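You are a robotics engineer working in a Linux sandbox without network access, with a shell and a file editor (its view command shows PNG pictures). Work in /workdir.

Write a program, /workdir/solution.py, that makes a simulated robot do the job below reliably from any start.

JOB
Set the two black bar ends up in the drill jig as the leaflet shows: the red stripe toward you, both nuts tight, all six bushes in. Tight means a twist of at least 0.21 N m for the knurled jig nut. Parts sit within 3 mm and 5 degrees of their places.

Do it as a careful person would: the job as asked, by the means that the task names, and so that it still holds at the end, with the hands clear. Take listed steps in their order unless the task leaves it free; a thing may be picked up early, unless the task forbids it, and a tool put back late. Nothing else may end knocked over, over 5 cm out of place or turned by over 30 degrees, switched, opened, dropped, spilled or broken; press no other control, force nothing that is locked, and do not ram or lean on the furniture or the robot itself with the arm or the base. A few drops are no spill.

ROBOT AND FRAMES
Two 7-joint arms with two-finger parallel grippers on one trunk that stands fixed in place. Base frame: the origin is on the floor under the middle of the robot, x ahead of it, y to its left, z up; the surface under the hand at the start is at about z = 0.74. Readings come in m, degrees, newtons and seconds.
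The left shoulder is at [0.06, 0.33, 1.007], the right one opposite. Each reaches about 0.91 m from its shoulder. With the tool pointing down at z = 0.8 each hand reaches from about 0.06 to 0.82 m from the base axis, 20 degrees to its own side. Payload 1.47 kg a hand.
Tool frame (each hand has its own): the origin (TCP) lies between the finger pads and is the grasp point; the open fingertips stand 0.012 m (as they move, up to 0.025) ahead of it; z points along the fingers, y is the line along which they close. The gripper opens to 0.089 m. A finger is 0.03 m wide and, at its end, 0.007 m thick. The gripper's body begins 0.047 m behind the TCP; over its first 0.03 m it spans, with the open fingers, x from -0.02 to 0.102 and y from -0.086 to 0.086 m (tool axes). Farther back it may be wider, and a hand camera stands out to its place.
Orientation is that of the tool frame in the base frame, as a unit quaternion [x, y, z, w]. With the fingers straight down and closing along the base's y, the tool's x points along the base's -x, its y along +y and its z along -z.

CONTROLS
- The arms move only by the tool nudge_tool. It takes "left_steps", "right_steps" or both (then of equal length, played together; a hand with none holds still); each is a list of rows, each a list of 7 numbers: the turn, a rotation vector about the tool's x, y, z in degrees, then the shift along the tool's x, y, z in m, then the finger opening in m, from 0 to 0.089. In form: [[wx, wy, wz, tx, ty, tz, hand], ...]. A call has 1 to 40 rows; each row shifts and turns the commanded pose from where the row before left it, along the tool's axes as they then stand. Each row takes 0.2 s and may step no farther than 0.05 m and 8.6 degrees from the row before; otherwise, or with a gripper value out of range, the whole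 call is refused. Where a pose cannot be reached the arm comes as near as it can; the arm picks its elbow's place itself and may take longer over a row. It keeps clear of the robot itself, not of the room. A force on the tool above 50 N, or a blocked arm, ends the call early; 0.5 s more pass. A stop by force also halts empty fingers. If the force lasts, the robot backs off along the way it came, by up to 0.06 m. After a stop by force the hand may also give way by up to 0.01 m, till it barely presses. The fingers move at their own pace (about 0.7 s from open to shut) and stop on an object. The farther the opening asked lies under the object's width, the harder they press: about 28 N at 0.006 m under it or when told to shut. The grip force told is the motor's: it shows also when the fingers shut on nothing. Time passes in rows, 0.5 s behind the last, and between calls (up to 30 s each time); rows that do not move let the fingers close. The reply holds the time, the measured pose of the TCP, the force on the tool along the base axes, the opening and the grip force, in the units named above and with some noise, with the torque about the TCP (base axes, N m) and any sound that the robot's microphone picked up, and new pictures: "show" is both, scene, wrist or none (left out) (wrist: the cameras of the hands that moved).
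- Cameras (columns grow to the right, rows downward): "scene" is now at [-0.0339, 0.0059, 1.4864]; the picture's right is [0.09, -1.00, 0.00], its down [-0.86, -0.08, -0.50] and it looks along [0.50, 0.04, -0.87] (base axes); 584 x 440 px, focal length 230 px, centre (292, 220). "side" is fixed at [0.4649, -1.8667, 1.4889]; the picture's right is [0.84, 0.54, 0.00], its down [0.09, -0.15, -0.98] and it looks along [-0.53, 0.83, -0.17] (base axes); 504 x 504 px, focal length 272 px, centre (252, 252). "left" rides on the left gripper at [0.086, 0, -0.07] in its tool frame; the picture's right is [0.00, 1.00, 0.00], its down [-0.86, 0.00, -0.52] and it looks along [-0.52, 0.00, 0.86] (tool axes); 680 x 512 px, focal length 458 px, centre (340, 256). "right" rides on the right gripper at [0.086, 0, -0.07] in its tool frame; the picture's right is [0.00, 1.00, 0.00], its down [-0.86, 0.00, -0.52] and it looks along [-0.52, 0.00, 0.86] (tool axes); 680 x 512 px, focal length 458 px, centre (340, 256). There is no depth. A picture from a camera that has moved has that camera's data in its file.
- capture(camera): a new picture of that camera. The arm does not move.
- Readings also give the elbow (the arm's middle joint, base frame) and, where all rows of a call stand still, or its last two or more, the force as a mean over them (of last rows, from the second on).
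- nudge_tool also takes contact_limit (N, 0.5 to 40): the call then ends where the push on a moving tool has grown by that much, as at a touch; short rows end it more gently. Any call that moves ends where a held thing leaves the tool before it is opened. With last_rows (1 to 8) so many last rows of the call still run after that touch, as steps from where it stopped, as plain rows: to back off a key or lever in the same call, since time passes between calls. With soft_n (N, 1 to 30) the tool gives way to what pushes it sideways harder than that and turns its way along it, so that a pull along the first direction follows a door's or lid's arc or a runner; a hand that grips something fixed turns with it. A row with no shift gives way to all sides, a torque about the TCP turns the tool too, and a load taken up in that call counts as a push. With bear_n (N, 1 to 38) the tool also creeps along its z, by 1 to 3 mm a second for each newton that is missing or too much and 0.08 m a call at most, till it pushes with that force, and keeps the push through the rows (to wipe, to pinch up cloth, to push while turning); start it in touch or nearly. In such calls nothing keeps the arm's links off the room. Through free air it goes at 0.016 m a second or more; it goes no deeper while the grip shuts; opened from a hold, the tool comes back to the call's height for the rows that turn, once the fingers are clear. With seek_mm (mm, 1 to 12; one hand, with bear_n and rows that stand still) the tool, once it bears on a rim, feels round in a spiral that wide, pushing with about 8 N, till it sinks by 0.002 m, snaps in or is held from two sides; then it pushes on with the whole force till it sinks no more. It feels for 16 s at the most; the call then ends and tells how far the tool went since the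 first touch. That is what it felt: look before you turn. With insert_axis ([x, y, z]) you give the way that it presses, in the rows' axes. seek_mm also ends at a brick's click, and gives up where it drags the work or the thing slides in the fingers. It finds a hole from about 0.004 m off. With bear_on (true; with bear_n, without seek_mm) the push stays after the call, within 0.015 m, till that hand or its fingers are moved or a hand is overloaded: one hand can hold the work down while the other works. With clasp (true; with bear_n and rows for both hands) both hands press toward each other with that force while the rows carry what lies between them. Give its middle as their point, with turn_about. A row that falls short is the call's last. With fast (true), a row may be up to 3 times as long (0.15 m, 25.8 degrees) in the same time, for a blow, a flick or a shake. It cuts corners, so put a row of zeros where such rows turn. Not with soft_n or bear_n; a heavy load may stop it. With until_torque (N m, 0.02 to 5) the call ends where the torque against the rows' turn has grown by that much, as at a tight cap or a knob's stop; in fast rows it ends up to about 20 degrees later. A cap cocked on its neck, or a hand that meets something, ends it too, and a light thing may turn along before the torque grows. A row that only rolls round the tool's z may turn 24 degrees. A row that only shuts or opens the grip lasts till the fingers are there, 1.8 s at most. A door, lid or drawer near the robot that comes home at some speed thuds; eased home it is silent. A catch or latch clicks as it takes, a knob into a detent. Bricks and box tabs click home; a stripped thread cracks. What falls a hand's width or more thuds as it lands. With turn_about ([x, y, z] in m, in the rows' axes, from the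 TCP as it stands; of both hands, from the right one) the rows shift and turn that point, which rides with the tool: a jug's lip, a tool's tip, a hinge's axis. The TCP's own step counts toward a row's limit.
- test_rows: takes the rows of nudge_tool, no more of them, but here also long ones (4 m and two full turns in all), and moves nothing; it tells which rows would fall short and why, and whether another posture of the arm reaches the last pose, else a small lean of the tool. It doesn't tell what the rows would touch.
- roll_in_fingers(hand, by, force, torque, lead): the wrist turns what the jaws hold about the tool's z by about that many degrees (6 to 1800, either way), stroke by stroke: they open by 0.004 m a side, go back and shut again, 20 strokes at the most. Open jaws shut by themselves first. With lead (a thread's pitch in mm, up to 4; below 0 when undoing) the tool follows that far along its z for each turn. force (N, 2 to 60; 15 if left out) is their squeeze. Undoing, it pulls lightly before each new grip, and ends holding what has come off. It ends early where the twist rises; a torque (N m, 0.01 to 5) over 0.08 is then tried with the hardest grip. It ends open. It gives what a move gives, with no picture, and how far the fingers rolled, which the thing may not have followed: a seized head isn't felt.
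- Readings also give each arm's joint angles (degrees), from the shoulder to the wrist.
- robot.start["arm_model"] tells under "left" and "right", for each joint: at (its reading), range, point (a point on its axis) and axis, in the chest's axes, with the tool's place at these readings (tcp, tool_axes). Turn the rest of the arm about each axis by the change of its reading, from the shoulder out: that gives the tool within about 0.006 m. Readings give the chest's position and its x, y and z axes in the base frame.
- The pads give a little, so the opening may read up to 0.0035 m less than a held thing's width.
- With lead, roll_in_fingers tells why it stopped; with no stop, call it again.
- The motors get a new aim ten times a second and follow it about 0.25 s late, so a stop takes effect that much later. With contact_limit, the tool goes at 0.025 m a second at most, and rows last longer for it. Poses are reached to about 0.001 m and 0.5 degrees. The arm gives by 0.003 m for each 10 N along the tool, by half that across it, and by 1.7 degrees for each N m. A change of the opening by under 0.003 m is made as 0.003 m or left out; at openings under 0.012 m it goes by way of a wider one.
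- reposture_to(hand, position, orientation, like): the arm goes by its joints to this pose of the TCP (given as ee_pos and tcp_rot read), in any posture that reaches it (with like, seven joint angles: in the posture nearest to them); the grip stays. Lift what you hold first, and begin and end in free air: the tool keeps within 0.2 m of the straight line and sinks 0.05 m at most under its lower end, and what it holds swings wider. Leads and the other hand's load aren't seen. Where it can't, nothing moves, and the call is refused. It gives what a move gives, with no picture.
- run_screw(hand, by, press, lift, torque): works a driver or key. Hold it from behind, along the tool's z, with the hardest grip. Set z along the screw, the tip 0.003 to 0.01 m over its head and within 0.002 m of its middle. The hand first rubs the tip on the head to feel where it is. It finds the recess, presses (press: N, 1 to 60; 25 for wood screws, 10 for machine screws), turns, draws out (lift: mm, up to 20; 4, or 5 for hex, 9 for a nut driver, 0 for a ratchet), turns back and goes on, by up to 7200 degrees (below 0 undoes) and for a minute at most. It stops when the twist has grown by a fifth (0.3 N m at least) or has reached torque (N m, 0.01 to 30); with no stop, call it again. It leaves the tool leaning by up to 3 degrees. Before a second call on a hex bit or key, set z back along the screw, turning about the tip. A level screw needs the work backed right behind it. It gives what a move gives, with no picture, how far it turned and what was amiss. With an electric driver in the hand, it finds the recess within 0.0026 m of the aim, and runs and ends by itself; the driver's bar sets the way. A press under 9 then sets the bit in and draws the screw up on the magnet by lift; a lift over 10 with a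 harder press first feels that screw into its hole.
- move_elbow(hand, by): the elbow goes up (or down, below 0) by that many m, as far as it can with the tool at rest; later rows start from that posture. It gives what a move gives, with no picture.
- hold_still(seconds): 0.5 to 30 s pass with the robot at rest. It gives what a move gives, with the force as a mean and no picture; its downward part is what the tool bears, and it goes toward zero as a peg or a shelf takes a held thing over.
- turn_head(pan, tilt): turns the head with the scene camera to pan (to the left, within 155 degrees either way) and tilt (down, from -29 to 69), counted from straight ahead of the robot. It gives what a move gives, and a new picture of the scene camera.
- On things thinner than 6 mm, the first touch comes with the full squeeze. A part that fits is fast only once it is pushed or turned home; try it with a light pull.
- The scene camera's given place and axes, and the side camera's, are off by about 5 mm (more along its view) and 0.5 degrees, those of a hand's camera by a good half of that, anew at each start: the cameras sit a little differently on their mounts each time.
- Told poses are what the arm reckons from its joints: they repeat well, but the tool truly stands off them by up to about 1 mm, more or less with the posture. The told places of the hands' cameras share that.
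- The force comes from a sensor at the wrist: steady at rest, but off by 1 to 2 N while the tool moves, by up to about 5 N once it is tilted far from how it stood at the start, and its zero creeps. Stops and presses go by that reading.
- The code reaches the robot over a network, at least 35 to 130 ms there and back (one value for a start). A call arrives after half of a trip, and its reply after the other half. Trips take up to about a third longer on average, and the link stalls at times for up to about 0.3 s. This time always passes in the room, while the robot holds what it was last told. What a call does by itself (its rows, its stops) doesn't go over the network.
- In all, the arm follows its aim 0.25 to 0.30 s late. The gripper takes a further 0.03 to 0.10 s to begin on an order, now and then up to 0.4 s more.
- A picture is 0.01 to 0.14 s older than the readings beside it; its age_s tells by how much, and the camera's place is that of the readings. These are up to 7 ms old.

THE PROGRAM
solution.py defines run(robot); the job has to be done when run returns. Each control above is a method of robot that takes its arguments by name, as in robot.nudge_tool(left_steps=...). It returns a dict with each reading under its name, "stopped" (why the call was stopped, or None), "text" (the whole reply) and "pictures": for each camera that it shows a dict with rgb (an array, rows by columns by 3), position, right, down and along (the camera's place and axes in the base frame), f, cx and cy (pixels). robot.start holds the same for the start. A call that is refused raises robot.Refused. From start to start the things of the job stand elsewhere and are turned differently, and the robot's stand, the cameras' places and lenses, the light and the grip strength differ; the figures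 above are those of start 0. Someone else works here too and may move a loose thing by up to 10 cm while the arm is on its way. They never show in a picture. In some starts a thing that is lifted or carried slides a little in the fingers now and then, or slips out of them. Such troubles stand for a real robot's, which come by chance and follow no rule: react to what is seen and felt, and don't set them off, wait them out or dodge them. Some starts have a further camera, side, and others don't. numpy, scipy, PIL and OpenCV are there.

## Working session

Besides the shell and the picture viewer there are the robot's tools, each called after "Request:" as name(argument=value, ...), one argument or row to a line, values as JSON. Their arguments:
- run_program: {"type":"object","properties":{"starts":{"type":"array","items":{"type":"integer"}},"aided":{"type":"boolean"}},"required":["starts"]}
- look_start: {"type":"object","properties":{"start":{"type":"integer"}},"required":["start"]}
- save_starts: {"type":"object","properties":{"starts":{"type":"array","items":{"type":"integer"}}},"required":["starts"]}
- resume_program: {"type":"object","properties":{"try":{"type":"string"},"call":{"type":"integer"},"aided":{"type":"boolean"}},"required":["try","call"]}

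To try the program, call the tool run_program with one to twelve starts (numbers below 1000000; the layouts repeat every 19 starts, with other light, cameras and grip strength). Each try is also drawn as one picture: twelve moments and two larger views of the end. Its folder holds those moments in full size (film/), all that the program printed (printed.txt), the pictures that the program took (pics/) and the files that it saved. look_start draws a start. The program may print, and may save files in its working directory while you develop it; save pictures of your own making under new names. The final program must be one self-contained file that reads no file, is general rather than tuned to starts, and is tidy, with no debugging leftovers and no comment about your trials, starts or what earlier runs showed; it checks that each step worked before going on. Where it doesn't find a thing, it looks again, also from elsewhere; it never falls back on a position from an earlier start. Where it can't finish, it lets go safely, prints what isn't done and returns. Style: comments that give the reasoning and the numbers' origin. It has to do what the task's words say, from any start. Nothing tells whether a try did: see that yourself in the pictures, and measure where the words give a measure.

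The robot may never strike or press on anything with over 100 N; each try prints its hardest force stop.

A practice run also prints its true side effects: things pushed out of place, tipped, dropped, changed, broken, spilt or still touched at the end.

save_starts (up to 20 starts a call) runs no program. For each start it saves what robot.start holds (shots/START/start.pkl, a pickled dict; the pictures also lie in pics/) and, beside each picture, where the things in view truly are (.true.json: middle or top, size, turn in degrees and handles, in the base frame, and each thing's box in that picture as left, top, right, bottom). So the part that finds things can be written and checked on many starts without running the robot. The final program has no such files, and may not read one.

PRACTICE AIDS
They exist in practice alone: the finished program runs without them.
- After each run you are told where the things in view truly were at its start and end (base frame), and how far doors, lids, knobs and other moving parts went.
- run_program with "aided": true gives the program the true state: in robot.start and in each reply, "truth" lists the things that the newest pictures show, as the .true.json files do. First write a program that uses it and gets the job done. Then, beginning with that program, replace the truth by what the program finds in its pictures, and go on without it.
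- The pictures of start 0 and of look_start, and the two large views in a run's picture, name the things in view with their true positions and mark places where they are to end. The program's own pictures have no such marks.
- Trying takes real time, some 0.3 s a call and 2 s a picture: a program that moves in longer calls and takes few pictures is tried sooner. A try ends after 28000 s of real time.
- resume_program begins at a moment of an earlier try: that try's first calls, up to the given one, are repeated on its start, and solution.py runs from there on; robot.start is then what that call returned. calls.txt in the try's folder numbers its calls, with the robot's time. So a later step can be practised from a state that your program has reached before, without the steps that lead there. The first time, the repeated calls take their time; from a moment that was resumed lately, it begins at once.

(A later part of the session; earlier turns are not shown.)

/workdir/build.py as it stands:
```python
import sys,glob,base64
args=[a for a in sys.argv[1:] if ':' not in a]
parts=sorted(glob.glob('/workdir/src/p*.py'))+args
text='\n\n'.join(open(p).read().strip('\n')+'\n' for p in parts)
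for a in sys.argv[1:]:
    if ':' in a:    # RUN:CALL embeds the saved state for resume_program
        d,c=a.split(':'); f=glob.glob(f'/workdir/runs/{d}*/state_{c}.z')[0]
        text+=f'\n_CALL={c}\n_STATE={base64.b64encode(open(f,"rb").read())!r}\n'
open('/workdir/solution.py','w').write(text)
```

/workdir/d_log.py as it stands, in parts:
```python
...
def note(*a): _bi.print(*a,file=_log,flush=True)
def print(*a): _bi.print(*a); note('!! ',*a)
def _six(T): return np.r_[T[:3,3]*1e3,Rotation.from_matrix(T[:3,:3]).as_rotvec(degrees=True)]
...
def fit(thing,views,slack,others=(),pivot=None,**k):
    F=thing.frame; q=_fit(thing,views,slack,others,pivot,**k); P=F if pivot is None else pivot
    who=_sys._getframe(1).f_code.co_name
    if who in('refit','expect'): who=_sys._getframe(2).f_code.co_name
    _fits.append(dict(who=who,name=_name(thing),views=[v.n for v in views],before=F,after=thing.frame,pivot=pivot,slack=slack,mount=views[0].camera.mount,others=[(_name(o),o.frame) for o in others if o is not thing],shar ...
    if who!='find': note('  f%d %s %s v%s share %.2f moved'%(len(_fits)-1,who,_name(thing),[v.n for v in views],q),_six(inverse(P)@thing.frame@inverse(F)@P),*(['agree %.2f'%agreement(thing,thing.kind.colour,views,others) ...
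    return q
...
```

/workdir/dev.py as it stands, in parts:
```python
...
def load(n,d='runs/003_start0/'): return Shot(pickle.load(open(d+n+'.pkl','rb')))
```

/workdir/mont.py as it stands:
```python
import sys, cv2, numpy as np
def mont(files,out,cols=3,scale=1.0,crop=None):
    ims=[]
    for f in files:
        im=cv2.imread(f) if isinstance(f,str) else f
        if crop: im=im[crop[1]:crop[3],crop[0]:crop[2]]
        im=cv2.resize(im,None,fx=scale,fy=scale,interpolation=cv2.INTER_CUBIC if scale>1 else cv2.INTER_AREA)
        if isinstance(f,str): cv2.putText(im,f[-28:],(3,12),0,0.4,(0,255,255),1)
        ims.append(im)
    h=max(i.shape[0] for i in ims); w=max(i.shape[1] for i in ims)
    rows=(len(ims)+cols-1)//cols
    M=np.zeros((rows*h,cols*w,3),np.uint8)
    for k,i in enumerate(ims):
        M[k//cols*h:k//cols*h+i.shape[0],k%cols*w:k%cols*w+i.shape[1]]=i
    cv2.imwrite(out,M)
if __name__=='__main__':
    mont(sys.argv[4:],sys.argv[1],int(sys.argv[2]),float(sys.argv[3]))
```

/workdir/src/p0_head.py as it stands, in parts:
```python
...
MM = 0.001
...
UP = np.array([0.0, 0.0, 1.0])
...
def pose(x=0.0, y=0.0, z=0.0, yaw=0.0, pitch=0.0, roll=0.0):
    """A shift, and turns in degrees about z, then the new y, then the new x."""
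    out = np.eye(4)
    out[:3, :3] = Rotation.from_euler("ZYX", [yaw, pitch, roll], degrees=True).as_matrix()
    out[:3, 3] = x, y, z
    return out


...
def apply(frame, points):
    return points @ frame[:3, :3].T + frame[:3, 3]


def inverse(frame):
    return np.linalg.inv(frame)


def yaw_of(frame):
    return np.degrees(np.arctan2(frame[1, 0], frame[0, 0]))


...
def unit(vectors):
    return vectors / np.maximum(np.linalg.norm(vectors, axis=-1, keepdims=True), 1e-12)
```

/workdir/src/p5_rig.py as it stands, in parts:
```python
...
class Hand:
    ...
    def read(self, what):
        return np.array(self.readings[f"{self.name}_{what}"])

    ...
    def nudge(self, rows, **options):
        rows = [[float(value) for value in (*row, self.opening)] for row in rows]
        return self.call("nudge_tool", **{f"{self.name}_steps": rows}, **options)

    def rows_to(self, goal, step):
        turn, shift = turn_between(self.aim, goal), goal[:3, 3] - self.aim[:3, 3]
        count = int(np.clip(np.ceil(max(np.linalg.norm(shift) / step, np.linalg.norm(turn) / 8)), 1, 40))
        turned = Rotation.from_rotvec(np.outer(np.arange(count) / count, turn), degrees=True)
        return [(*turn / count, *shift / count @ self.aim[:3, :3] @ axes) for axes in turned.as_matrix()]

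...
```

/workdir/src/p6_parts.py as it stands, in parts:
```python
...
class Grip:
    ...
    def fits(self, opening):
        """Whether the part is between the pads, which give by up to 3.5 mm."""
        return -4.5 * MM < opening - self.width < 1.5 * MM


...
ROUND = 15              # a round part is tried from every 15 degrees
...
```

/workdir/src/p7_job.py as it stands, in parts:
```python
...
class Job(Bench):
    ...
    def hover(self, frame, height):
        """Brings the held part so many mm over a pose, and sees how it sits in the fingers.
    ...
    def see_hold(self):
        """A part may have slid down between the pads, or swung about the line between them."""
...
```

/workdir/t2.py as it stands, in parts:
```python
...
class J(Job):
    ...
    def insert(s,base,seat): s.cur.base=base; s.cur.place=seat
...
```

```bash
cd /workdir; grep -E '^(#|out)' runs/012_start3*/log.txt | cut -c1-150
```

```text
# 0 r -0.41 t  0.56 | r  0.03 t  0.79 h -0.86 F -0.4  0.1  2.6 | [[540.0, 145.0, 817.0]]
# hold [-0.08 -0.1   0.13 -0.58  1.16 -0.  ]
# 1 r -0.50 t  0.56 | r  0.04 t  0.13 h -0.68 F -0.2 -0.3  2.6 | [[540.0, 145.0, 817.0]]
# hold [ 0.04  0.15  0.29 -0.47  1.2  -0.  ]
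# 2 r -1.10 t -0.04 | r -0.04 t -0.28 h -0.62 F  0.3 -0.3  2.5 | [[540.0, 145.0, 816.0]]
# hold [-0.15 -0.22  0.39 -0.77  1.65 -0.  ]
# 3 r  0.83 t  0.08 | r  0.61 t  0.10 h -0.42 F -0.7  0.2  2.8 | [[540.0, 145.0, 817.0]]
# hold [-0.17 -0.26  0.26 -0.59  1.53 -0.  ]
# 4 r  0.15 t -1.04 | r  0.46 t -0.17 h -0.25 F -0.3  1.3  2.5 | [[540.0, 144.0, 817.0]]
# hold [-0.38 -0.17 -0.54 -0.34  2.2   0.  ]
# 5 r  0.34 t  0.57 | r  0.22 t  0.12 h -0.35 F -0.9 -0.0  2.4 | [[540.0, 145.0, 817.0]]
# hold [-0.49 -0.33 -0.6  -0.6   2.28  0.  ]
# 6 r -0.60 t  0.73 | r -0.07 t  0.18 h -0.21 F -0.5 -0.1  2.2 | [[539.0, 145.0, 817.0]]
# hold [-0.42 -0.25 -0.84 -0.81  2.28  0.  ]
# 7 r -0.28 t -0.37 | r -0.13 t -0.20 h -0.05 F  1.0  0.2  0.8 | [[539.0, 145.0, 817.0]]
# hold [-0.38  0.25 -0.19  0.5   2.68  0.  ]
# 8 r -1.01 t -0.12 | r  0.52 t  0.21 h  0.80 F  1.0  0.9  3.1 | [[539.0, 145.0, 816.0]]
# hold [-0.75  0.19  1.26 -0.23  4.36 -0.  ]
# 9 r -0.48 t -0.42 | r  0.70 t -0.28 h  0.16 F  1.0  0.5  2.8 | [[539.0, 145.0, 816.0]]
# hold [-0.86 -0.35  0.62 -0.45  4.58 -0.  ]
# 10 r  0.29 t -0.42 | r  0.98 t  0.01 h  0.31 F  1.3  0.6  1.4 | [[539.0, 145.0, 816.0]]
# hold [-0.83  0.02  1.12  0.3   4.88 -0.  ]
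# 11 r  0.30 t  0.60 | r  0.87 t  0.35 h  0.42 F  2.7  0.8  1.4 | [[539.0, 146.0, 816.0]]
# hold [-0.82 -0.09  0.57 -0.72  5.34  0.11]
# 12 r  0.46 t  0.54 | r  1.37 t  0.07 h  0.36 F  1.3 -1.2  1.7 | [[539.0, 145.0, 816.0]]
# hold [-1.18  0.09  0.37 -0.2   5.36  0.  ]
# 13 r -0.11 t -0.10 | r  0.71 t -0.30 h -0.13 F  2.6  1.2  1.6 | [[539.0, 145.0, 816.0]]
# hold [-1.14 -0.32  0.46 -0.56  6.15  0.08]
# 14 r -0.44 t  0.41 | r  0.52 t -0.02 h  1.16 F  1.0 -0.4  2.6 | [[538.0, 145.0, 815.0]]
# hold [-2.45 -0.36  1.24 -0.67 10.72  0.2 ]
# 15 r -0.95 t -1.08 | r  0.25 t -0.83 h  3.12 F -2.1  0.1  6.7 | [[570.0, 130.0, 766.0]]
```

```bash
cd /workdir && export OPENBLAS_NUM_THREADS=1 && cat > /tmp/a.py <<'EOF'
import sys; sys.path.insert(0,'/workdir')
from lib import *
for d in ('008_start4','010_start3','010_start5'):
    raw=pickle.load(open(f'runs/{d}/views.pkl','rb')); fits=pickle.load(open(f'runs/{d}/fits.pkl','rb'))
    blk=[f for f in fits if f['name']=='block'][0]['after']; jig=[f for f in fits if f['name']=='jig'][0]['after']
    print(d,'block',yaw_of(blk).round(1),'jig',yaw_of(jig).round(1))
    last=None
    for f in fits:
        if ('bush' in f['name'] or 'spig' in f['name']):
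            if f['who']=='take': y0=yaw_of(raw[f['views'][-1]][2])
            if f['who'] not in('take','confirm','find') and f['views']!=last:
                last=f['views']; y1=yaw_of(raw[last[-1]][2]); print('  ',f['name'],f['who'],(f['after'][:2,3]*1e3).round(),'tool %.0f -> %.0f rel %.1f'%(y0,y1,(yaw_of(blk)+y1-y0-yaw_of(jig)+180)%360-180))
EOF
python3 /tmp/a.py; for d in 010_start5 010_start3; do echo $d; grep -E '^== carry_out.*(bush|spigot)|^   (mouth|home|seen)' runs/$d/log.txt | grep -A3 -E 'bush|spigot' | cut -c1-60 | grep -v '^--' | paste - - - - ; done
```

```text
008_start4 block 0.4 jig -0.0
   spigot set [419. 145.] tool 120 -> 90 rel -30.1
   spigot set [419. 146.] tool 120 -> 90 rel -30.1
   spigot set [420.  74.] tool 60 -> 90 rel 30.3
   spigot set [420.  75.] tool 60 -> 91 rel 31.0
   small bush set [490. 146.] tool -75 -> -75 rel -0.2
   small bush set [489. 145.] tool -75 -> -74 rel 0.6
   small bush set [491.  76.] tool -105 -> -75 rel 29.9
   small bush set [490.  76.] tool -105 -> -75 rel 30.2
   middle bush set [470. 146.] tool -74 -> 0 rel 75.0
   middle bush set [471. 146.] tool -74 -> 0 rel 74.8
   middle bush set [472.  77.] tool -30 -> 0 rel 30.4
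   middle bush set [472.  76.] tool -30 -> -0 rel 29.7
   large bush set [454. 146.] tool -15 -> 0 rel 15.3
   large bush set [455. 145.] tool -15 -> 0 rel 15.4
   large bush set [454.  76.] tool -30 -> -0 rel 29.9
   large bush set [454.  75.] tool -30 -> -0 rel 29.9
010_start3 block 0.7 jig -0.5
   spigot see_hold [471. 145.] tool 121 -> 90 rel -29.6
   spigot see_hold [470.  74.] tool 61 -> 90 rel 30.1
   small bush see_hold [540. 144.] tool -29 -> -30 rel -0.0
   small bush see_hold [540.  74.] tool -59 -> -30 rel 29.9
   middle bush see_hold [523. 144.] tool -29 -> -1 rel 29.9
   middle bush see_hold [522.  75.] tool -29 -> -0 rel 29.8
   large bush see_hold [505. 144.] tool -14 -> -1 rel 14.7
   large bush see_hold [504.  75.] tool -29 -> -0 rel 30.0
010_start5 block -2.6 jig 0.0
   spigot see_hold [421.  93.] tool -2 -> -15 rel -15.6
   spigot see_hold [421.  23.] tool -17 -> -15 rel -0.3
   small bush see_hold [490.  95.] tool -108 -> -105 rel 0.1
   small bush see_hold [490.  25.] tool -138 -> -90 rel 45.1
   middle bush see_hold [472.  95.] tool -93 -> -0 rel 89.8
   middle bush see_hold [472.  24.] tool -33 -> 0 rel 30.1
   large bush see_hold [454.  95.] tool -17 -> 0 rel 14.9
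   large bush see_hold [454.  24.] tool -33 -> -0 rel 29.8
010_start5
== carry_out left spigot	   mouth False 11.44 [0.47 0.24]	   home 0.43 [0.05 0.48]	   seen 0.78 [-0.46 -0.31  0.74] [ 0.3  0.9 -0. ]
== carry_out right spigot	   mouth False 12.24 [ 0.73 -0.45]	   home 0.84 [ 0.11 -0.12]	   seen 0.69 [-0.38 -0.06  0.99] [ 0.2  0.6 -0. ]
== carry_out left small bush	   mouth False 11.33 [ 1.41 -0.52]	   home 1.63 [ 2.21 -1.02]	   seen 0.35 [0.57 0.14 1.06] [-0.2  0.8 -0. ]
== carry_out right small bush	   mouth False 5.32 [-0.48  0.06]	   home 0.82 [0.42 0.06]	   seen 0.92 [ 0.12 -0.39  0.34] [0.  0.3 0. ]
== carry_out left middle bush	   mouth False 17.25 [ 1.22 -0.58]	   home 6.35 [ 1.97 -0.48]	   seen 0.47 [0.28 0.24 0.4 ] [-1.1  0.4  0. ]
== carry_out right middle bush	   mouth False 6.28 [-0.02  0.01]	   home 0.08 [ 0.35 -0.07]	   seen 0.73 [ 0.06  0.19 -0.2 ] [0.1 0.2 0. ]
== carry_out left large bush	   mouth False 8.09 [ 0.95 -0.54]	   home 1.59 [ 2.88 -0.44]	   seen 0.59 [-0.14  0.52  3.53] [-0.4 -2.4 -0. ]
== carry_out right large bush	   mouth False 6.14 [-0.28 -0.02]	   home 0.04 [ 0.22 -0.32]	   seen 0.79 [0.   0.19 0.26] [-0.  -0.3  0. ]
010_start3
== carry_out left spigot	   mouth False 13.02 [ 0.12 -0.43]	   home 0.23 [0.1 0.2]	   seen 0.81 [-0.26  0.14  0.34] [ 0.1 -0.2 -0. ]
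== carry_out right spigot	   mouth False 11.27 [-0.02 -0.9 ]	   home -0.53 [ 0.36 -1.07]	   seen 0.89 [-0.17  0.46 -0.2 ] [0.  0.1 0. ]
== carry_out left small bush	   mouth False 9.66 [ 0.77 -0.48]	   home 4.97 [ 3.4  -2.08]	   seen 0.6 [0.28 0.29 2.54] [ 0.1 -1.1 -0. ]
== carry_out right small bush	   mouth False 8.63 [ 0.83 -0.35]	   home 4.04 [ 2.29 -1.63]	   seen 0.66 [-0.25  0.12  3.45] [ 0.  -2.6 -0. ]
== carry_out left middle bush	   mouth False 10.2 [ 0.41 -0.21]	   home 0.4 [ 0.31 -0.21]	   seen 0.68 [0.22 0.33 0.11] [-0.2  0.3  0. ]
== carry_out right middle bush	   mouth False 6.21 [0.21 0.11]	   home 0.61 [ 0.87 -0.04]	   seen 0.64 [-0.03 -0.1   0.03] [-0.1 -0.1  0. ]
== carry_out left large bush	   mouth False 9.39 [ 0.86 -0.06]	   home 4.49 [ 3.49 -0.34]	   seen 0.62 [-0.26  0.15  0.02] [-0.1 -1.3 -0. ]
== carry_out right large bush	   mouth False 5.2 [0.21 0.21]	   home 0.41 [0.29 0.02]	   seen 0.82 [-0.1   0.17 -0.19] [ 0.2 -0.2  0. ]
```

```bash
cd /workdir && export OPENBLAS_NUM_THREADS=1 && cat > /tmp/b.py <<'EOF'
import sys; sys.path.insert(0,'/workdir')
from lib import *
raw=pickle.load(open('runs/012_start3/views.pkl','rb'))
ims=[]
for n in (2,3,4,21):
    im=np.asarray(raw[n][1]['rgb'])[200:340,260:420,::-1]
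    ims.append(cv2.resize((255*(im/255)**.7).astype(np.uint8),None,fx=4,fy=4,interpolation=cv2.INTER_CUBIC))
cv2.imwrite('/tmp/o.png',np.vstack([np.hstack(ims[:2]),np.hstack(ims[2:])]))
EOF
python3 /tmp/b.py
```

```text
(no output)
```

View /tmp/o.png

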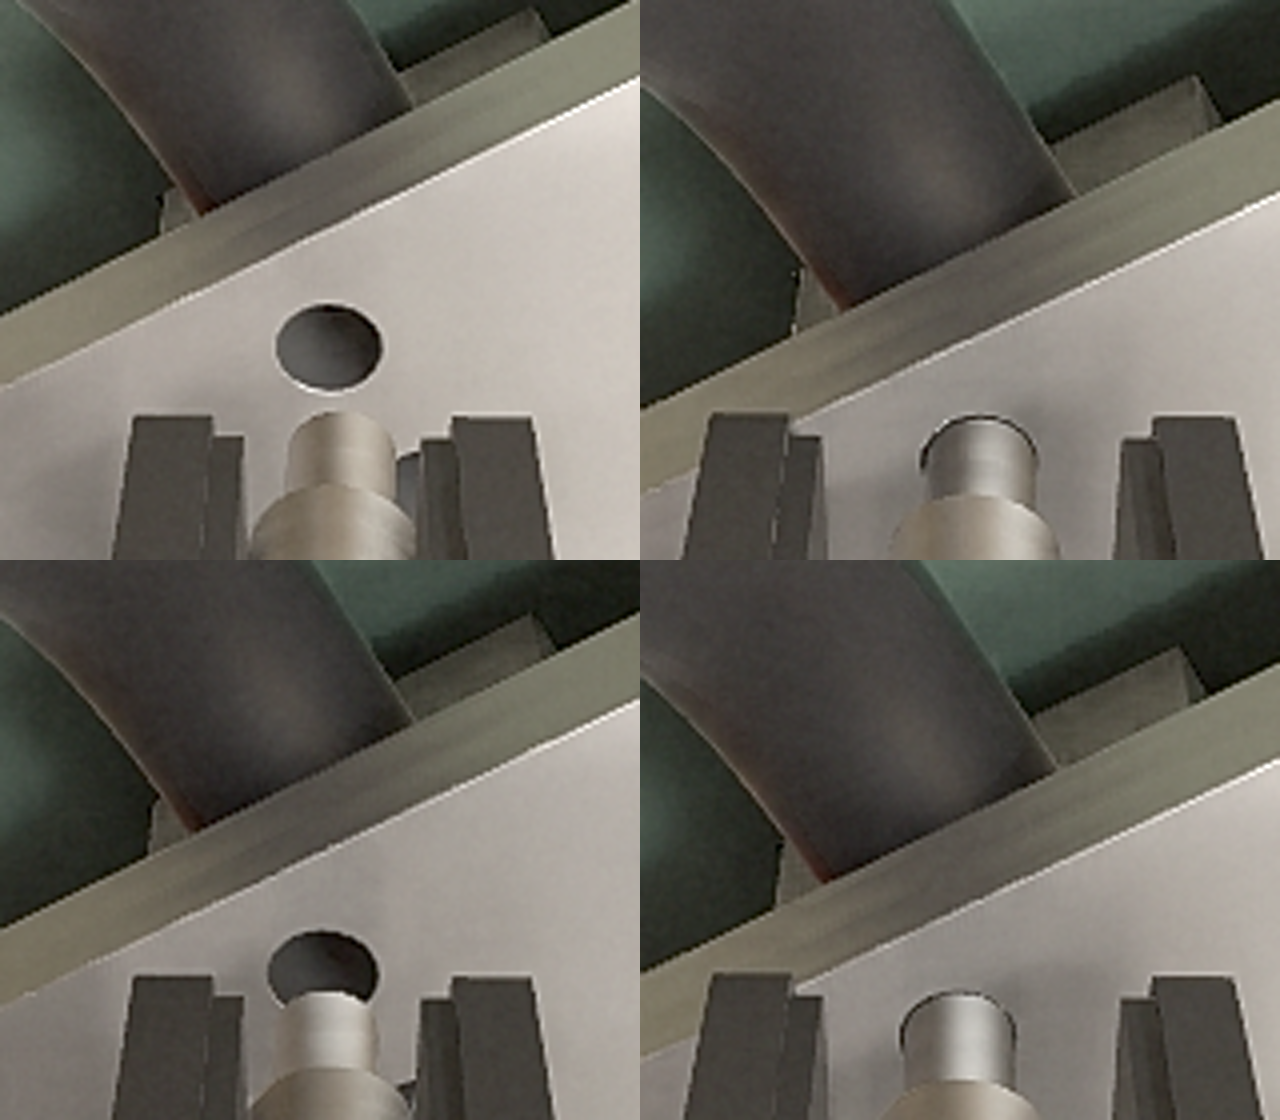

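```bash
cd /workdir && cat > e_yaw.py <<'EOF'
def _insert(self, base, seat):
    hand, part = self.hand, self.hand.part
    depth = part.kind.depth; grip = hand.grip
    seat0 = seat
    view, frame = self.hover(base.frame @ seat, depth + 12)
    seat = inverse(base.frame) @ frame
    fit(base, [view], (1, 1, 0.5, 0, 0, 0.3), self.known)
    home = base.frame @ seat
    out = unit((home[:3,3] - hand.arm.shoulder) * (1,1,0)); side = np.cross(UP, out)
    def tool(h, yaw=0, r=-0.3, t=0):
        tip = apply(part.place, np.zeros(3))
        T = (home @ pose(yaw=yaw) @ grip.tool).copy(); T[:3,3] = home[:3,3] + (UP*(depth+h) + out*r + side*t)*MM - T[:3,:3] @ tip
        return T
    def state():
        d = (part.frame[:3,3] - home[:3,3]) / MM; F = hand.read('force')
        return 'r %5.2f t %5.2f h %5.2f F %4.1f %4.1f %4.1f' % (d@out, d@side, d[2]-depth, F@out, F@side, F[2])
    def go(T, still=1, **k):
        rows, hand.aim = hand.rows_to(T, 2*MM), T
        hand.nudge(rows + [np.zeros(6)]*still, **k)
    for yaw in range(-3, -66, -3):
        go(tool(2.5, yaw)); a = state()
        go(tool(-3.2, yaw)); b = state()
        note('#', yaw, a[:15], '|', b)
        go(tool(2.5, yaw), 0)
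        if yaw % 9 == 0: self.see_hold(); note('# hold', _six(grip.tool @ part.place))
    raise SystemExit
Job.insert = _insert
_work = Job.work
def work(self):
    try: _work(self)
    except SystemExit: pass
Job.work = work
EOF
python3 build.py d_log.py e_yaw.py 010_start3:330
```

```text
(no output)
```

Request:
resume_program(
  try="010_start3",
  call=330,
)

```text
start 3: the program ran to its end; ended at 983 s after 83 calls; force stops 0; side effects: dj bush small is still touched; picture: runs/013_start3/film.png
truly, at the start (base frame, m): jig bridge plate middle [0.392, 0.112, 0.746], turned -90.0 degrees; jig spigot middle [0.314, 0.248, 0.77], turned -89.0 degrees; jig saddle middle [0.507, 0.269, 0.754], turned -132.0 degrees; black bar end middle [0.429, 0.415, 0.763], turned -20.0 degrees; jig sleeve middle [0.535, -0.028, 0.757], turned 137.0 degrees; thick washer middle [0.313, 0.303, 0.772], turned -89.0 degrees; jig spigot middle [0.319, -0.052, 0.77], turned -89.0 degrees; jig saddle middle [0.614, -0.008, 0.754], turned -163.0 degrees; black bar end middle [0.542, -0.124, 0.763], turned 37.0 degrees; jig sleeve middle [0.28, -0.148, 0.757], turned 0.0 degrees; thick washer middle [0.319, -0.107, 0.772], turned -89.0 degrees; knurled jig nut middle [0.569, 0.257, 0.748], turned 63.0 degrees; knurled jig nut middle [0.427, -0.12, 0.748], turned -170.0 degrees; wooden spindle middle [0.39, -0.24, 0.776], turned -90.0 degrees; jig parts block middle [0.316, 0.098, 0.757], turned -89.0 degrees; wooden spindle middle [0.39, -0.305, 0.776], turned -90.0 degrees
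truly, at the end (base frame, m): jig bridge plate middle [0.522, 0.11, 0.801], turned -90.0 degrees; jig spigot middle [0.47, 0.145, 0.768], turned -121.0 degrees; jig saddle middle [0.522, 0.145, 0.766], turned -90.0 degrees; black bar end middle [0.526, 0.145, 0.794], turned 0.0 degrees; large drill bush middle [0.316, 0.118, 0.762], turned -89.0 degrees; small drill bush middle [0.54, 0.146, 0.82], turned -153.0 degrees; jig spigot middle [0.47, 0.075, 0.768], turned -60.0 degrees; jig saddle middle [0.522, 0.075, 0.766], turned -90.0 degrees; black bar end middle [0.526, 0.075, 0.794], turned 0.0 degrees; jig sleeve middle [0.522, 0.028, 0.777], turned 45.0 degrees; thick washer middle [0.522, 0.028, 0.809], turned -60.0 degrees; large drill bush middle [0.317, 0.078, 0.762], turned -89.0 degrees; middle drill bush middle [0.317, 0.038, 0.762], turned -89.0 degrees; small drill bush middle [0.318, -0.002, 0.762], turned -89.0 degrees; knurled jig nut middle [0.522, 0.192, 0.82], turned 48.0 degrees; knurled jig nut middle [0.522, 0.028, 0.82], turned -149.0 degrees
```

```bash
cd /workdir; grep -E '^(#|out)' runs/013_start3*/log.txt | cut -c1-150
```

```text
# -3 r -0.66 t  0.09 | r  0.06 t  0.15 h -0.62 F -0.6 -0.1  3.7
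# -6 r -0.48 t  0.13 | r -0.25 t  0.11 h -0.72 F -1.6  0.0  4.0
# -9 r -0.25 t  0.08 | r -0.33 t -0.09 h -1.02 F -1.5  0.2  4.6
# hold [-1.18 -0.19 -0.66 -0.21  2.87 -0.13]
# -12 r -0.59 t  0.55 | r -0.29 t  0.02 h -0.45 F -1.4  0.1  4.5
# -15 r -0.14 t  0.21 | r  0.30 t  0.17 h -0.35 F -1.8  0.2  4.4
# -18 r -0.50 t  0.04 | r  0.12 t  0.03 h -0.75 F -1.6  0.2  4.6
# hold [-1.73 -0.   -1.14 -0.23  4.65 -0.13]
# -21 r -0.77 t  0.45 | r  0.02 t -0.21 h -1.23 F -1.8  0.0  4.3
# -24 r -0.39 t -0.22 | r -0.16 t -0.24 h -1.23 F -1.3  0.0  3.5
# -27 r -0.45 t  0.02 | r -0.15 t -0.18 h -1.13 F -0.8  0.1  2.9
# hold [-2.07 -0.01 -1.33 -0.14  5.88 -0.14]
# -30 r -0.99 t  0.31 | r  0.09 t -0.10 h -1.81 F  0.4 -0.8  2.5
# -33 r -0.35 t  0.07 | r  0.02 t -0.33 h -3.11 F  0.1 -0.1 -0.1
# -36 r  0.01 t -0.06 | r -0.27 t -0.17 h -3.01 F  0.3 -0.4 -0.2
# hold [-2.33 -0.37 -1.11 -0.25  7.02 -0.12]
# -39 r -0.16 t -0.09 | r  0.12 t  0.02 h -3.29 F  0.2 -0.2 -0.2
# -42 r -0.04 t  0.11 | r -0.06 t -0.11 h -3.39 F  0.1 -0.1 -0.2
# -45 r -0.29 t -0.22 | r -0.35 t -0.35 h -3.49 F  0.3 -0.1 -0.3
# hold [-2.32 -0.37 -1.03 -0.44  7.25 -0.09]
# -48 r -0.67 t -0.40 | r -0.05 t -0.20 h -2.61 F  0.9 -0.3  0.2
# -51 r -0.44 t -0.08 | r -0.13 t -0.06 h -2.91 F  0.7 -0.5 -0.2
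# -54 r -0.29 t  0.05 | r  0.10 t -0.12 h -3.31 F  0.2 -0.3 -0.2
# hold [-2.51 -0.32 -0.92 -0.52  7.66 -0.07]
# -57 r -0.19 t  0.02 | r -0.04 t -0.52 h -3.30 F  0.3 -0.4 -0.2
# -60 r -0.24 t  0.09 | r -0.33 t -0.11 h -3.20 F  0.5 -0.5  0.0
# -63 r -0.56 t -0.06 | r -0.56 t -0.06 h -1.40 F -1.6  0.0  4.1
# hold [-2.91 -0.13 -1.11 -0.53  8.75 -0.07]
```

```bash
cd /workdir
for d in 010_start1 010_start3 010_start5; do echo $d; grep -E '^== carry_out|^   (mouth|home|seen|sought)' runs/$d/log.txt | sed 's/== carry_out /\n/' | tr -d '\n' | sed 's/\(left\|right\|bridge\)/\n\1/g' | grep -v bush | cut -c1-170; echo; done; sed -n '/carry_out bridge plate/,/carry_out left washer/p' runs/010_start3/log.txt | grep -v 'see_hold' | cut -c1-150 | tail -22;  grep 'insert jig' runs/010_start3/log.txt
```

```text
010_start1

left spigot

010_start3

left spigot   mouth False 13.02 [ 0.12 -0.43]   home 0.23 [0.1 0.2]   seen 0.81 [-0.26  0.14  0.34] [ 0.1 -0.2 -0. ]
right spigot   mouth False 11.27 [-0.02 -0.9 ]   home -0.53 [ 0.36 -1.07]   seen 0.89 [-0.17  0.46 -0.2 ] [0.  0.1 0. ]
left saddle   mouth False 8.11 [ 0.79 -0.08]   home 0.71 [0.19 0.12]   seen 0.92 [-0.48  0.39 -0.18] [ 0.  -0.1 -0.2]
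right saddle   mouth False 4.07 [-0.36  0.11]   home -0.33 [0.19 0.36]   seen 1.0 [ 0.09 -0.06 -0.59] [ 0.2 -0.   0. ]
left bar end   mouth False 16.55 [-0.06 -0.22]   home -0.15 [ 0.16 -0.28]   seen 0.73 [ 0.15 -0.28  0.7 ] [ 0.5  1.3 -0. ]
right bar end   mouth False 17.65 [-0.2   0.11]   home -0.45 [ 0.28 -0.09]   seen 0.79 [ 0.38 -0.13  0.16] [0.6 1.3 0.3]
left sleeve   mouth False 66.67 [ 0.09 -0.43]   home 1.17 [ 0.19 -0.3 ]   seen 0.78 [-0.39 -0.01  0.91] [-0.5 -0.1 -0. ]
right sleeve   mouth False 65.11 [-0.65 -0.76]   home 1.61 [ 0.11 -0.9 ]   seen 0.8 [-0.25 -0.16  0.94] [-0.3  0.1 -0. ]
bridge plate   mouth False 35.12 [0.3  0.41]   home 34.52 [-0.04  0.35]   seen 0.96 [-0.02 -0.07  0.33] [-0.2  0.   0.2]
left washer   mouth False 18.64 [ 0.05 -0.13]   home 1.54 [ 0.3  -0.04]   seen 0.81 [ 0.29 -0.07  1.51] [ 0.1  0.3 -0. ]
right washer   mouth False 18.46 [-0.05  0.27]   home 0.76 [0.15 0.07]   seen 0.83 [-0.18 -0.27  1.3 ] [ 0.4 -0.3 -0. ]
left nut   mouth False 14.51 [-0.65  0.04]   home 7.91 [-0.45  0.14]   seen 0.7 [-0.02  0.13  1.32] [ 0.8 -0.7  0. ]
right nut   mouth False 14.56 [-0.38  0.12]   home 7.36 [-0.28 -0.18]   seen 0.81 [-0.36  0.29  1.12] [ 0.9 -0.7  0. ]

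010_start5

left spigot   mouth False 11.44 [0.47 0.24]   home 0.43 [0.05 0.48]   seen 0.78 [-0.46 -0.31  0.74] [ 0.3  0.9 -0. ]
right spigot   mouth False 12.24 [ 0.73 -0.45]   home 0.84 [ 0.11 -0.12]   seen 0.69 [-0.38 -0.06  0.99] [ 0.2  0.6 -0. ]
left saddle   mouth False 2.64 [0.17 0.14]   home 0.24 [0.47 0.63]   seen 0.98 [0.24 0.45 0.13] [ 0.3 -0.  -0. ]
right saddle   mouth False 2.17 [-0.19  0.22]   home 0.37 [0.41 0.72]   seen 0.87 [ 0.03 -0.14  0.11] [ 0.2 -0.3 -0.1]
left bar end   mouth False 16.7 [-0.12 -0.05]   home -0.5 [ 0.04 -0.36]   seen 0.72 [ 0.61 -0.27  0.22] [-0.8 -0.2  0.2]
right bar end   mouth False 17.35 [-0.27  0.15]   home 0.25 [ 0.23 -0.35]   seen 0.83 [ 0.52 -0.19  1.17] [0.5 0.8 0.1]
left sleeve   mouth False 65.33 [-0.04  0.04]   home 0.73 [0.46 0.24]   seen 0.97 [-0.21  0.13  0.97] [-0.1 -0.2  0. ]
right sleeve   mouth False 66.52 [0.13 0.12]   home 1.02 [0.43 0.12]   seen 0.98 [ 0.26 -0.09  0.72] [-0.1  0.  -0. ]
bridge plate   mouth False 30.44 [-0.49  0.57]   home 0.28 [0.23 0.07]   seen 0.97 [0.19 0.17 0.58] [-0.   0.1  0. ]
left washer   mouth False 19.93 [-0.2  -0.18]   home 0.53 [0.75 0.37]   seen 0.73 [-0.14 -0.28  0.48] [ 0.5  0.2 -0. ]
right washer   mouth False 19.35 [-0.04  0.49]   home 1.24 [0.76 1.17]   seen 0.84 [-0.06 -1.01  0.77] [ 0.6  0.1 -0. ]
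left nut   mouth False 16.95 [0.36 0.24]   home 7.65 [-0.3   0.16]   seen 0.8 [ 0.13 -0.01  0.51] [-0.4  0.7 -0. ]
right nut   mouth False 13.96 [ 0.15 -0.22]   home 7.76 [-0.25  0.02]   seen 0.77 [0.07 0.26 0.8 ] [ 1.  -0.4 -0. ]

   c204 l nudge5  t377 [393.9 111.6 783.4] F [ 0.1  0.  -3.2] w56.0 q3 2  
   c205 l nudge6  t379 [393.6 111.5 910.5] F [ 0.2  0.  -3.2] w56.0 q3 3  
== insert
   c206 l repos  t381 [522.8 109.7 909.3] F [-0.2  0.1 -3.3] w56.0 q3 -0  
   c207 l nudge9 {'contact_limit': 6} t383 [522.9 109.7 867.6] F [ 0.1 -0.1 -3.1] w56.0 q3 -0  
   c208 l nudge1 {'show': 'wrist'} t384 [523.  109.7 867.9] F [ 0.1  0.  -3.1] w56.0 q3 -0  
  f118 insert jig v[44] share 0.00 moved [ 0. -0. -0. -0.  0.  0.]
   c209 l nudge4  t386 [523.3 109.1 858.4] F [ 0.2  0.  -3. ] w56.0 q3 0  
   c210 l nudge1  t387 [523.3 108.8 858.5] F [ 0.1 -0.1 -3.2] w56.0 q3 0  
   c211 l nudge1  t388 [522.2 108.6 858.7] F [ 0.2  0.  -3.2] w56.0 q3 0  
   c212 l nudge1  t388 [522.3 108.6 858.6] F [ 0.2 -0.1 -3.2] w56.0 q3 0  
   c213 l nudge5 {'contact_limit': 12} t390 [523.2 109.1 855.2] F [-4.4  3.2  5.3] w56.0 q3 0  
   mouth False 35.12 [0.3  0.41]
   c214 l nudge10 {'contact_limit': 12} t392 [522.9 109.  854.6] F [ 0.  0. -3.] w56.0 q3 0 STOP stopped in row 4 (left hand): TOUCH 
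   home 34.52 [-0.04  0.35]
   c215 l nudge2  t393 [523.2 107.9 855.1] F [0.1 0.  0.1] w62.6 q3 0  
   c216 l nudge6  t394 [522.7 108.2 880.3] F [ 0.  -0.1 -0.1] w62.6 q3 0  
   c217 l nudge1 {'show': 'wrist'} t395 [522.7 108.2 879.9] F [ 0.   0.  -0.2] w62.6 q3 0  
  f119 confirm bridge plate v[45] share 0.96 moved [-0.02 -0.07  0.33 -0.16  0.04  0.16] agree 1.00
   seen 0.96 [-0.02 -0.07  0.33] [-0.2  0.   0.2]
   c218 l nudge2  t396 [523.2 108.1 910.3] F [ 0.  -0.1  0. ] w62.3 q3 0  
== carry_out left washer
  f30 insert jig v[12] share 0.91 moved [-0.08 -0.14 -0.21 -0.   -0.    0.1 ]
  f35 insert jig v[16] share 0.93 moved [ 0.12  0.04  0.36 -0.   -0.   -0.08]
  f40 insert jig v[20] share 0.80 moved [-0.51  0.13 -0.05 -0.   -0.    0.02]
  f45 insert jig v[24] share 0.76 moved [ 0.13  0.96  0.58 -0.   -0.   -0.02]
  f50 insert jig v[28] share 0.87 moved [-0.67  0.02  0.07 -0.   -0.    0.18]
  f77 insert jig v[32] share 0.90 moved [ 0.15  0.24  0.5  -0.   -0.   -0.02]
  f85 insert jig v[36] share 0.94 moved [-0.52  0.69 -0.41 -0.   -0.    0.11]
  f93 insert jig v[40] share 0.90 moved [ 0.62  0.53 -0.31 -0.   -0.   -0.  ]
  f118 insert jig v[44] share 0.00 moved [ 0. -0. -0. -0.  0.  0.]
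  f123 insert jig v[48] share 0.95 moved [-0.96  0.29 -0.07 -0.    0.    0.02]
  f128 insert jig v[52] share 0.97 moved [ 0.74  0.48 -0.2   0.   -0.   -0.06]
  f152 insert jig v[56] share 0.84 moved [-0.94  0.27 -0.03 -0.   -0.   -0.05]
  f167 insert jig v[66] share 0.97 moved [ 0.45 -0.31  0.07 -0.   -0.    0.01]
```

```bash
cd /workdir && for d in 010_start3 010_start5; do grep -B3 -A2 'roll_' runs/$d/log.txt | grep -v '^  f' | cut -c1-330 | head -14; done
```

```text
   mouth False 14.51 [-0.65  0.04]
   c279 l nudge4 {'contact_limit': 8} t502 [521.1 191.1 851.8] F [0.2 0.  0.4] w30.1 q3 3 STOP stopped in row 4 (left hand): TOUCH 
   home 7.91 [-0.45  0.14]
   c280 l roll_ {'by': 1800, 'force': 20, 'torque': 0.3, 'lead': 1.25} t568 [521.9 192.1 848.2] F [-0.1 -0.1  0.1] w44.8 q3 25  {'fingers rolled': 1120.0, 'strokes': 7}
   c281 l roll_ {'by': 1800, 'force': 20, 'torque': 0.3, 'lead': 1.25} t629 [521.9 192.  845.6] F [ 0.1 -0.2 -0.1] w44.8 q3 26  {'fingers rolled': 900.0, 'strokes': 6}
   c282 l roll_ {'by': 1800, 'force': 20, 'torque': 0.3, 'lead': 1.25} t654 [522.1 192.1 845.3] F [ 0.  -0.3 -0.2] w44.4 q3 15 STOP the twist at the wrist rose to the torque asked for {'fingers rolled': 131.0, 'strokes': 3}
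   c283 l nudge2  t655 [522.1 192.1 845.3] F [ 0.  -0.2 -0.1] w36.4 q3 15  
   c284 l nudge6  t656 [522.2 192.3 870.8] F [ 0.1 -0.3 -0.2] w36.4 q3 16  
--
   c322 l nudge4 {'contact_limit': 8} t721 [521.9  26.8 851.5] F [-1.9  0.8  5.7] w29.0 q3 -0  
   c323 l nudge7 {'contact_limit': 8} t723 [521.9  26.8 851.5] F [ 0.2 -0.5  0.6] w29.0 q3 -0 STOP stopped in row 5 (left hand): TOUCH 
   home 7.36 [-0.28 -0.18]
   c324 l roll_ {'by': 1800, 'force': 20, 'torque': 0.3, 'lead': 1.25} t787 [521.6  28.3 845.9] F [ 0.2 -0.4 -0.1] w44.4 q3 47  {'fingers rolled': 1200.0, 'strokes': 7}
   c325 l roll_ {'by': 1800, 'force': 20, 'torque': 0.3, 'lead': 1.25} t849 [522.7  27.9 841.6] F [ 0.1  0.1 -0.1] w44.1 q3 47  {'fingers rolled': 900.0, 'strokes': 6}
   mouth False 16.95 [0.36 0.24]
   c288 l nudge4 {'contact_limit': 8} t537 [472.7 141.3 851.9] F [-3.6 -0.3  1.1] w29.5 q3 10 STOP stopped in row 4 (left hand): TOUCH 
   home 7.65 [-0.3   0.16]
   c289 l roll_ {'by': 1800, 'force': 20, 'torque': 0.3, 'lead': 1.25} t601 [472.4 141.9 847.6] F [-0.7 -0.5  0. ] w44.4 q3 22  {'fingers rolled': 1050.0, 'strokes': 7}
   c290 l roll_ {'by': 1800, 'force': 20, 'torque': 0.3, 'lead': 1.25} t661 [472.2 142.1 844.5] F [-0.9 -0.8  0. ] w44.4 q3 23  {'fingers rolled': 900.0, 'strokes': 6}
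   c291 l roll_ {'by': 1800, 'force': 20, 'torque': 0.3, 'lead': 1.25} t694 [472.4 141.8 843.9] F [-1.  -0.8 -0.2] w44.4 q3 12 STOP the twist at the wrist rose to the torque asked for {'fingers rolled': 182.0, 'strokes': 4}
   c292 l nudge2  t695 [472.4 141.8 843.9] F [-0.9 -0.8 -0.2] w36.4 q3 12  
   c293 l nudge6  t697 [472.2 141.9 869.4] F [-0.9 -0.8 -0.3] w36.4 q3 12  
--
   mouth False 13.96 [ 0.15 -0.22]
   c312 l nudge4 {'contact_limit': 8} t728 [472.1 -22.4 851.8] F [-1.5 -0.6  0.2] w29.5 q3 1 STOP stopped in row 4 (left hand): TOUCH 
   home 7.76 [-0.25  0.02]
   c313 l roll_ {'by': 1800, 'force': 20, 'torque': 0.3, 'lead': 1.25} t791 [471.7 -22.5 849. ] F [-0.8 -0.8 -0.1] w44.4 q3 49  {'fingers rolled': 1120.0, 'strokes': 7}
   c314 l roll_ {'by': 1800, 'force': 20, 'torque': 0.3, 'lead': 1.25} t852 [472.  -21.1 846.4] F [-0.9 -0.8  0.1] w44.4 q3 50  {'fingers rolled': 900.0, 'strokes': 6}
```

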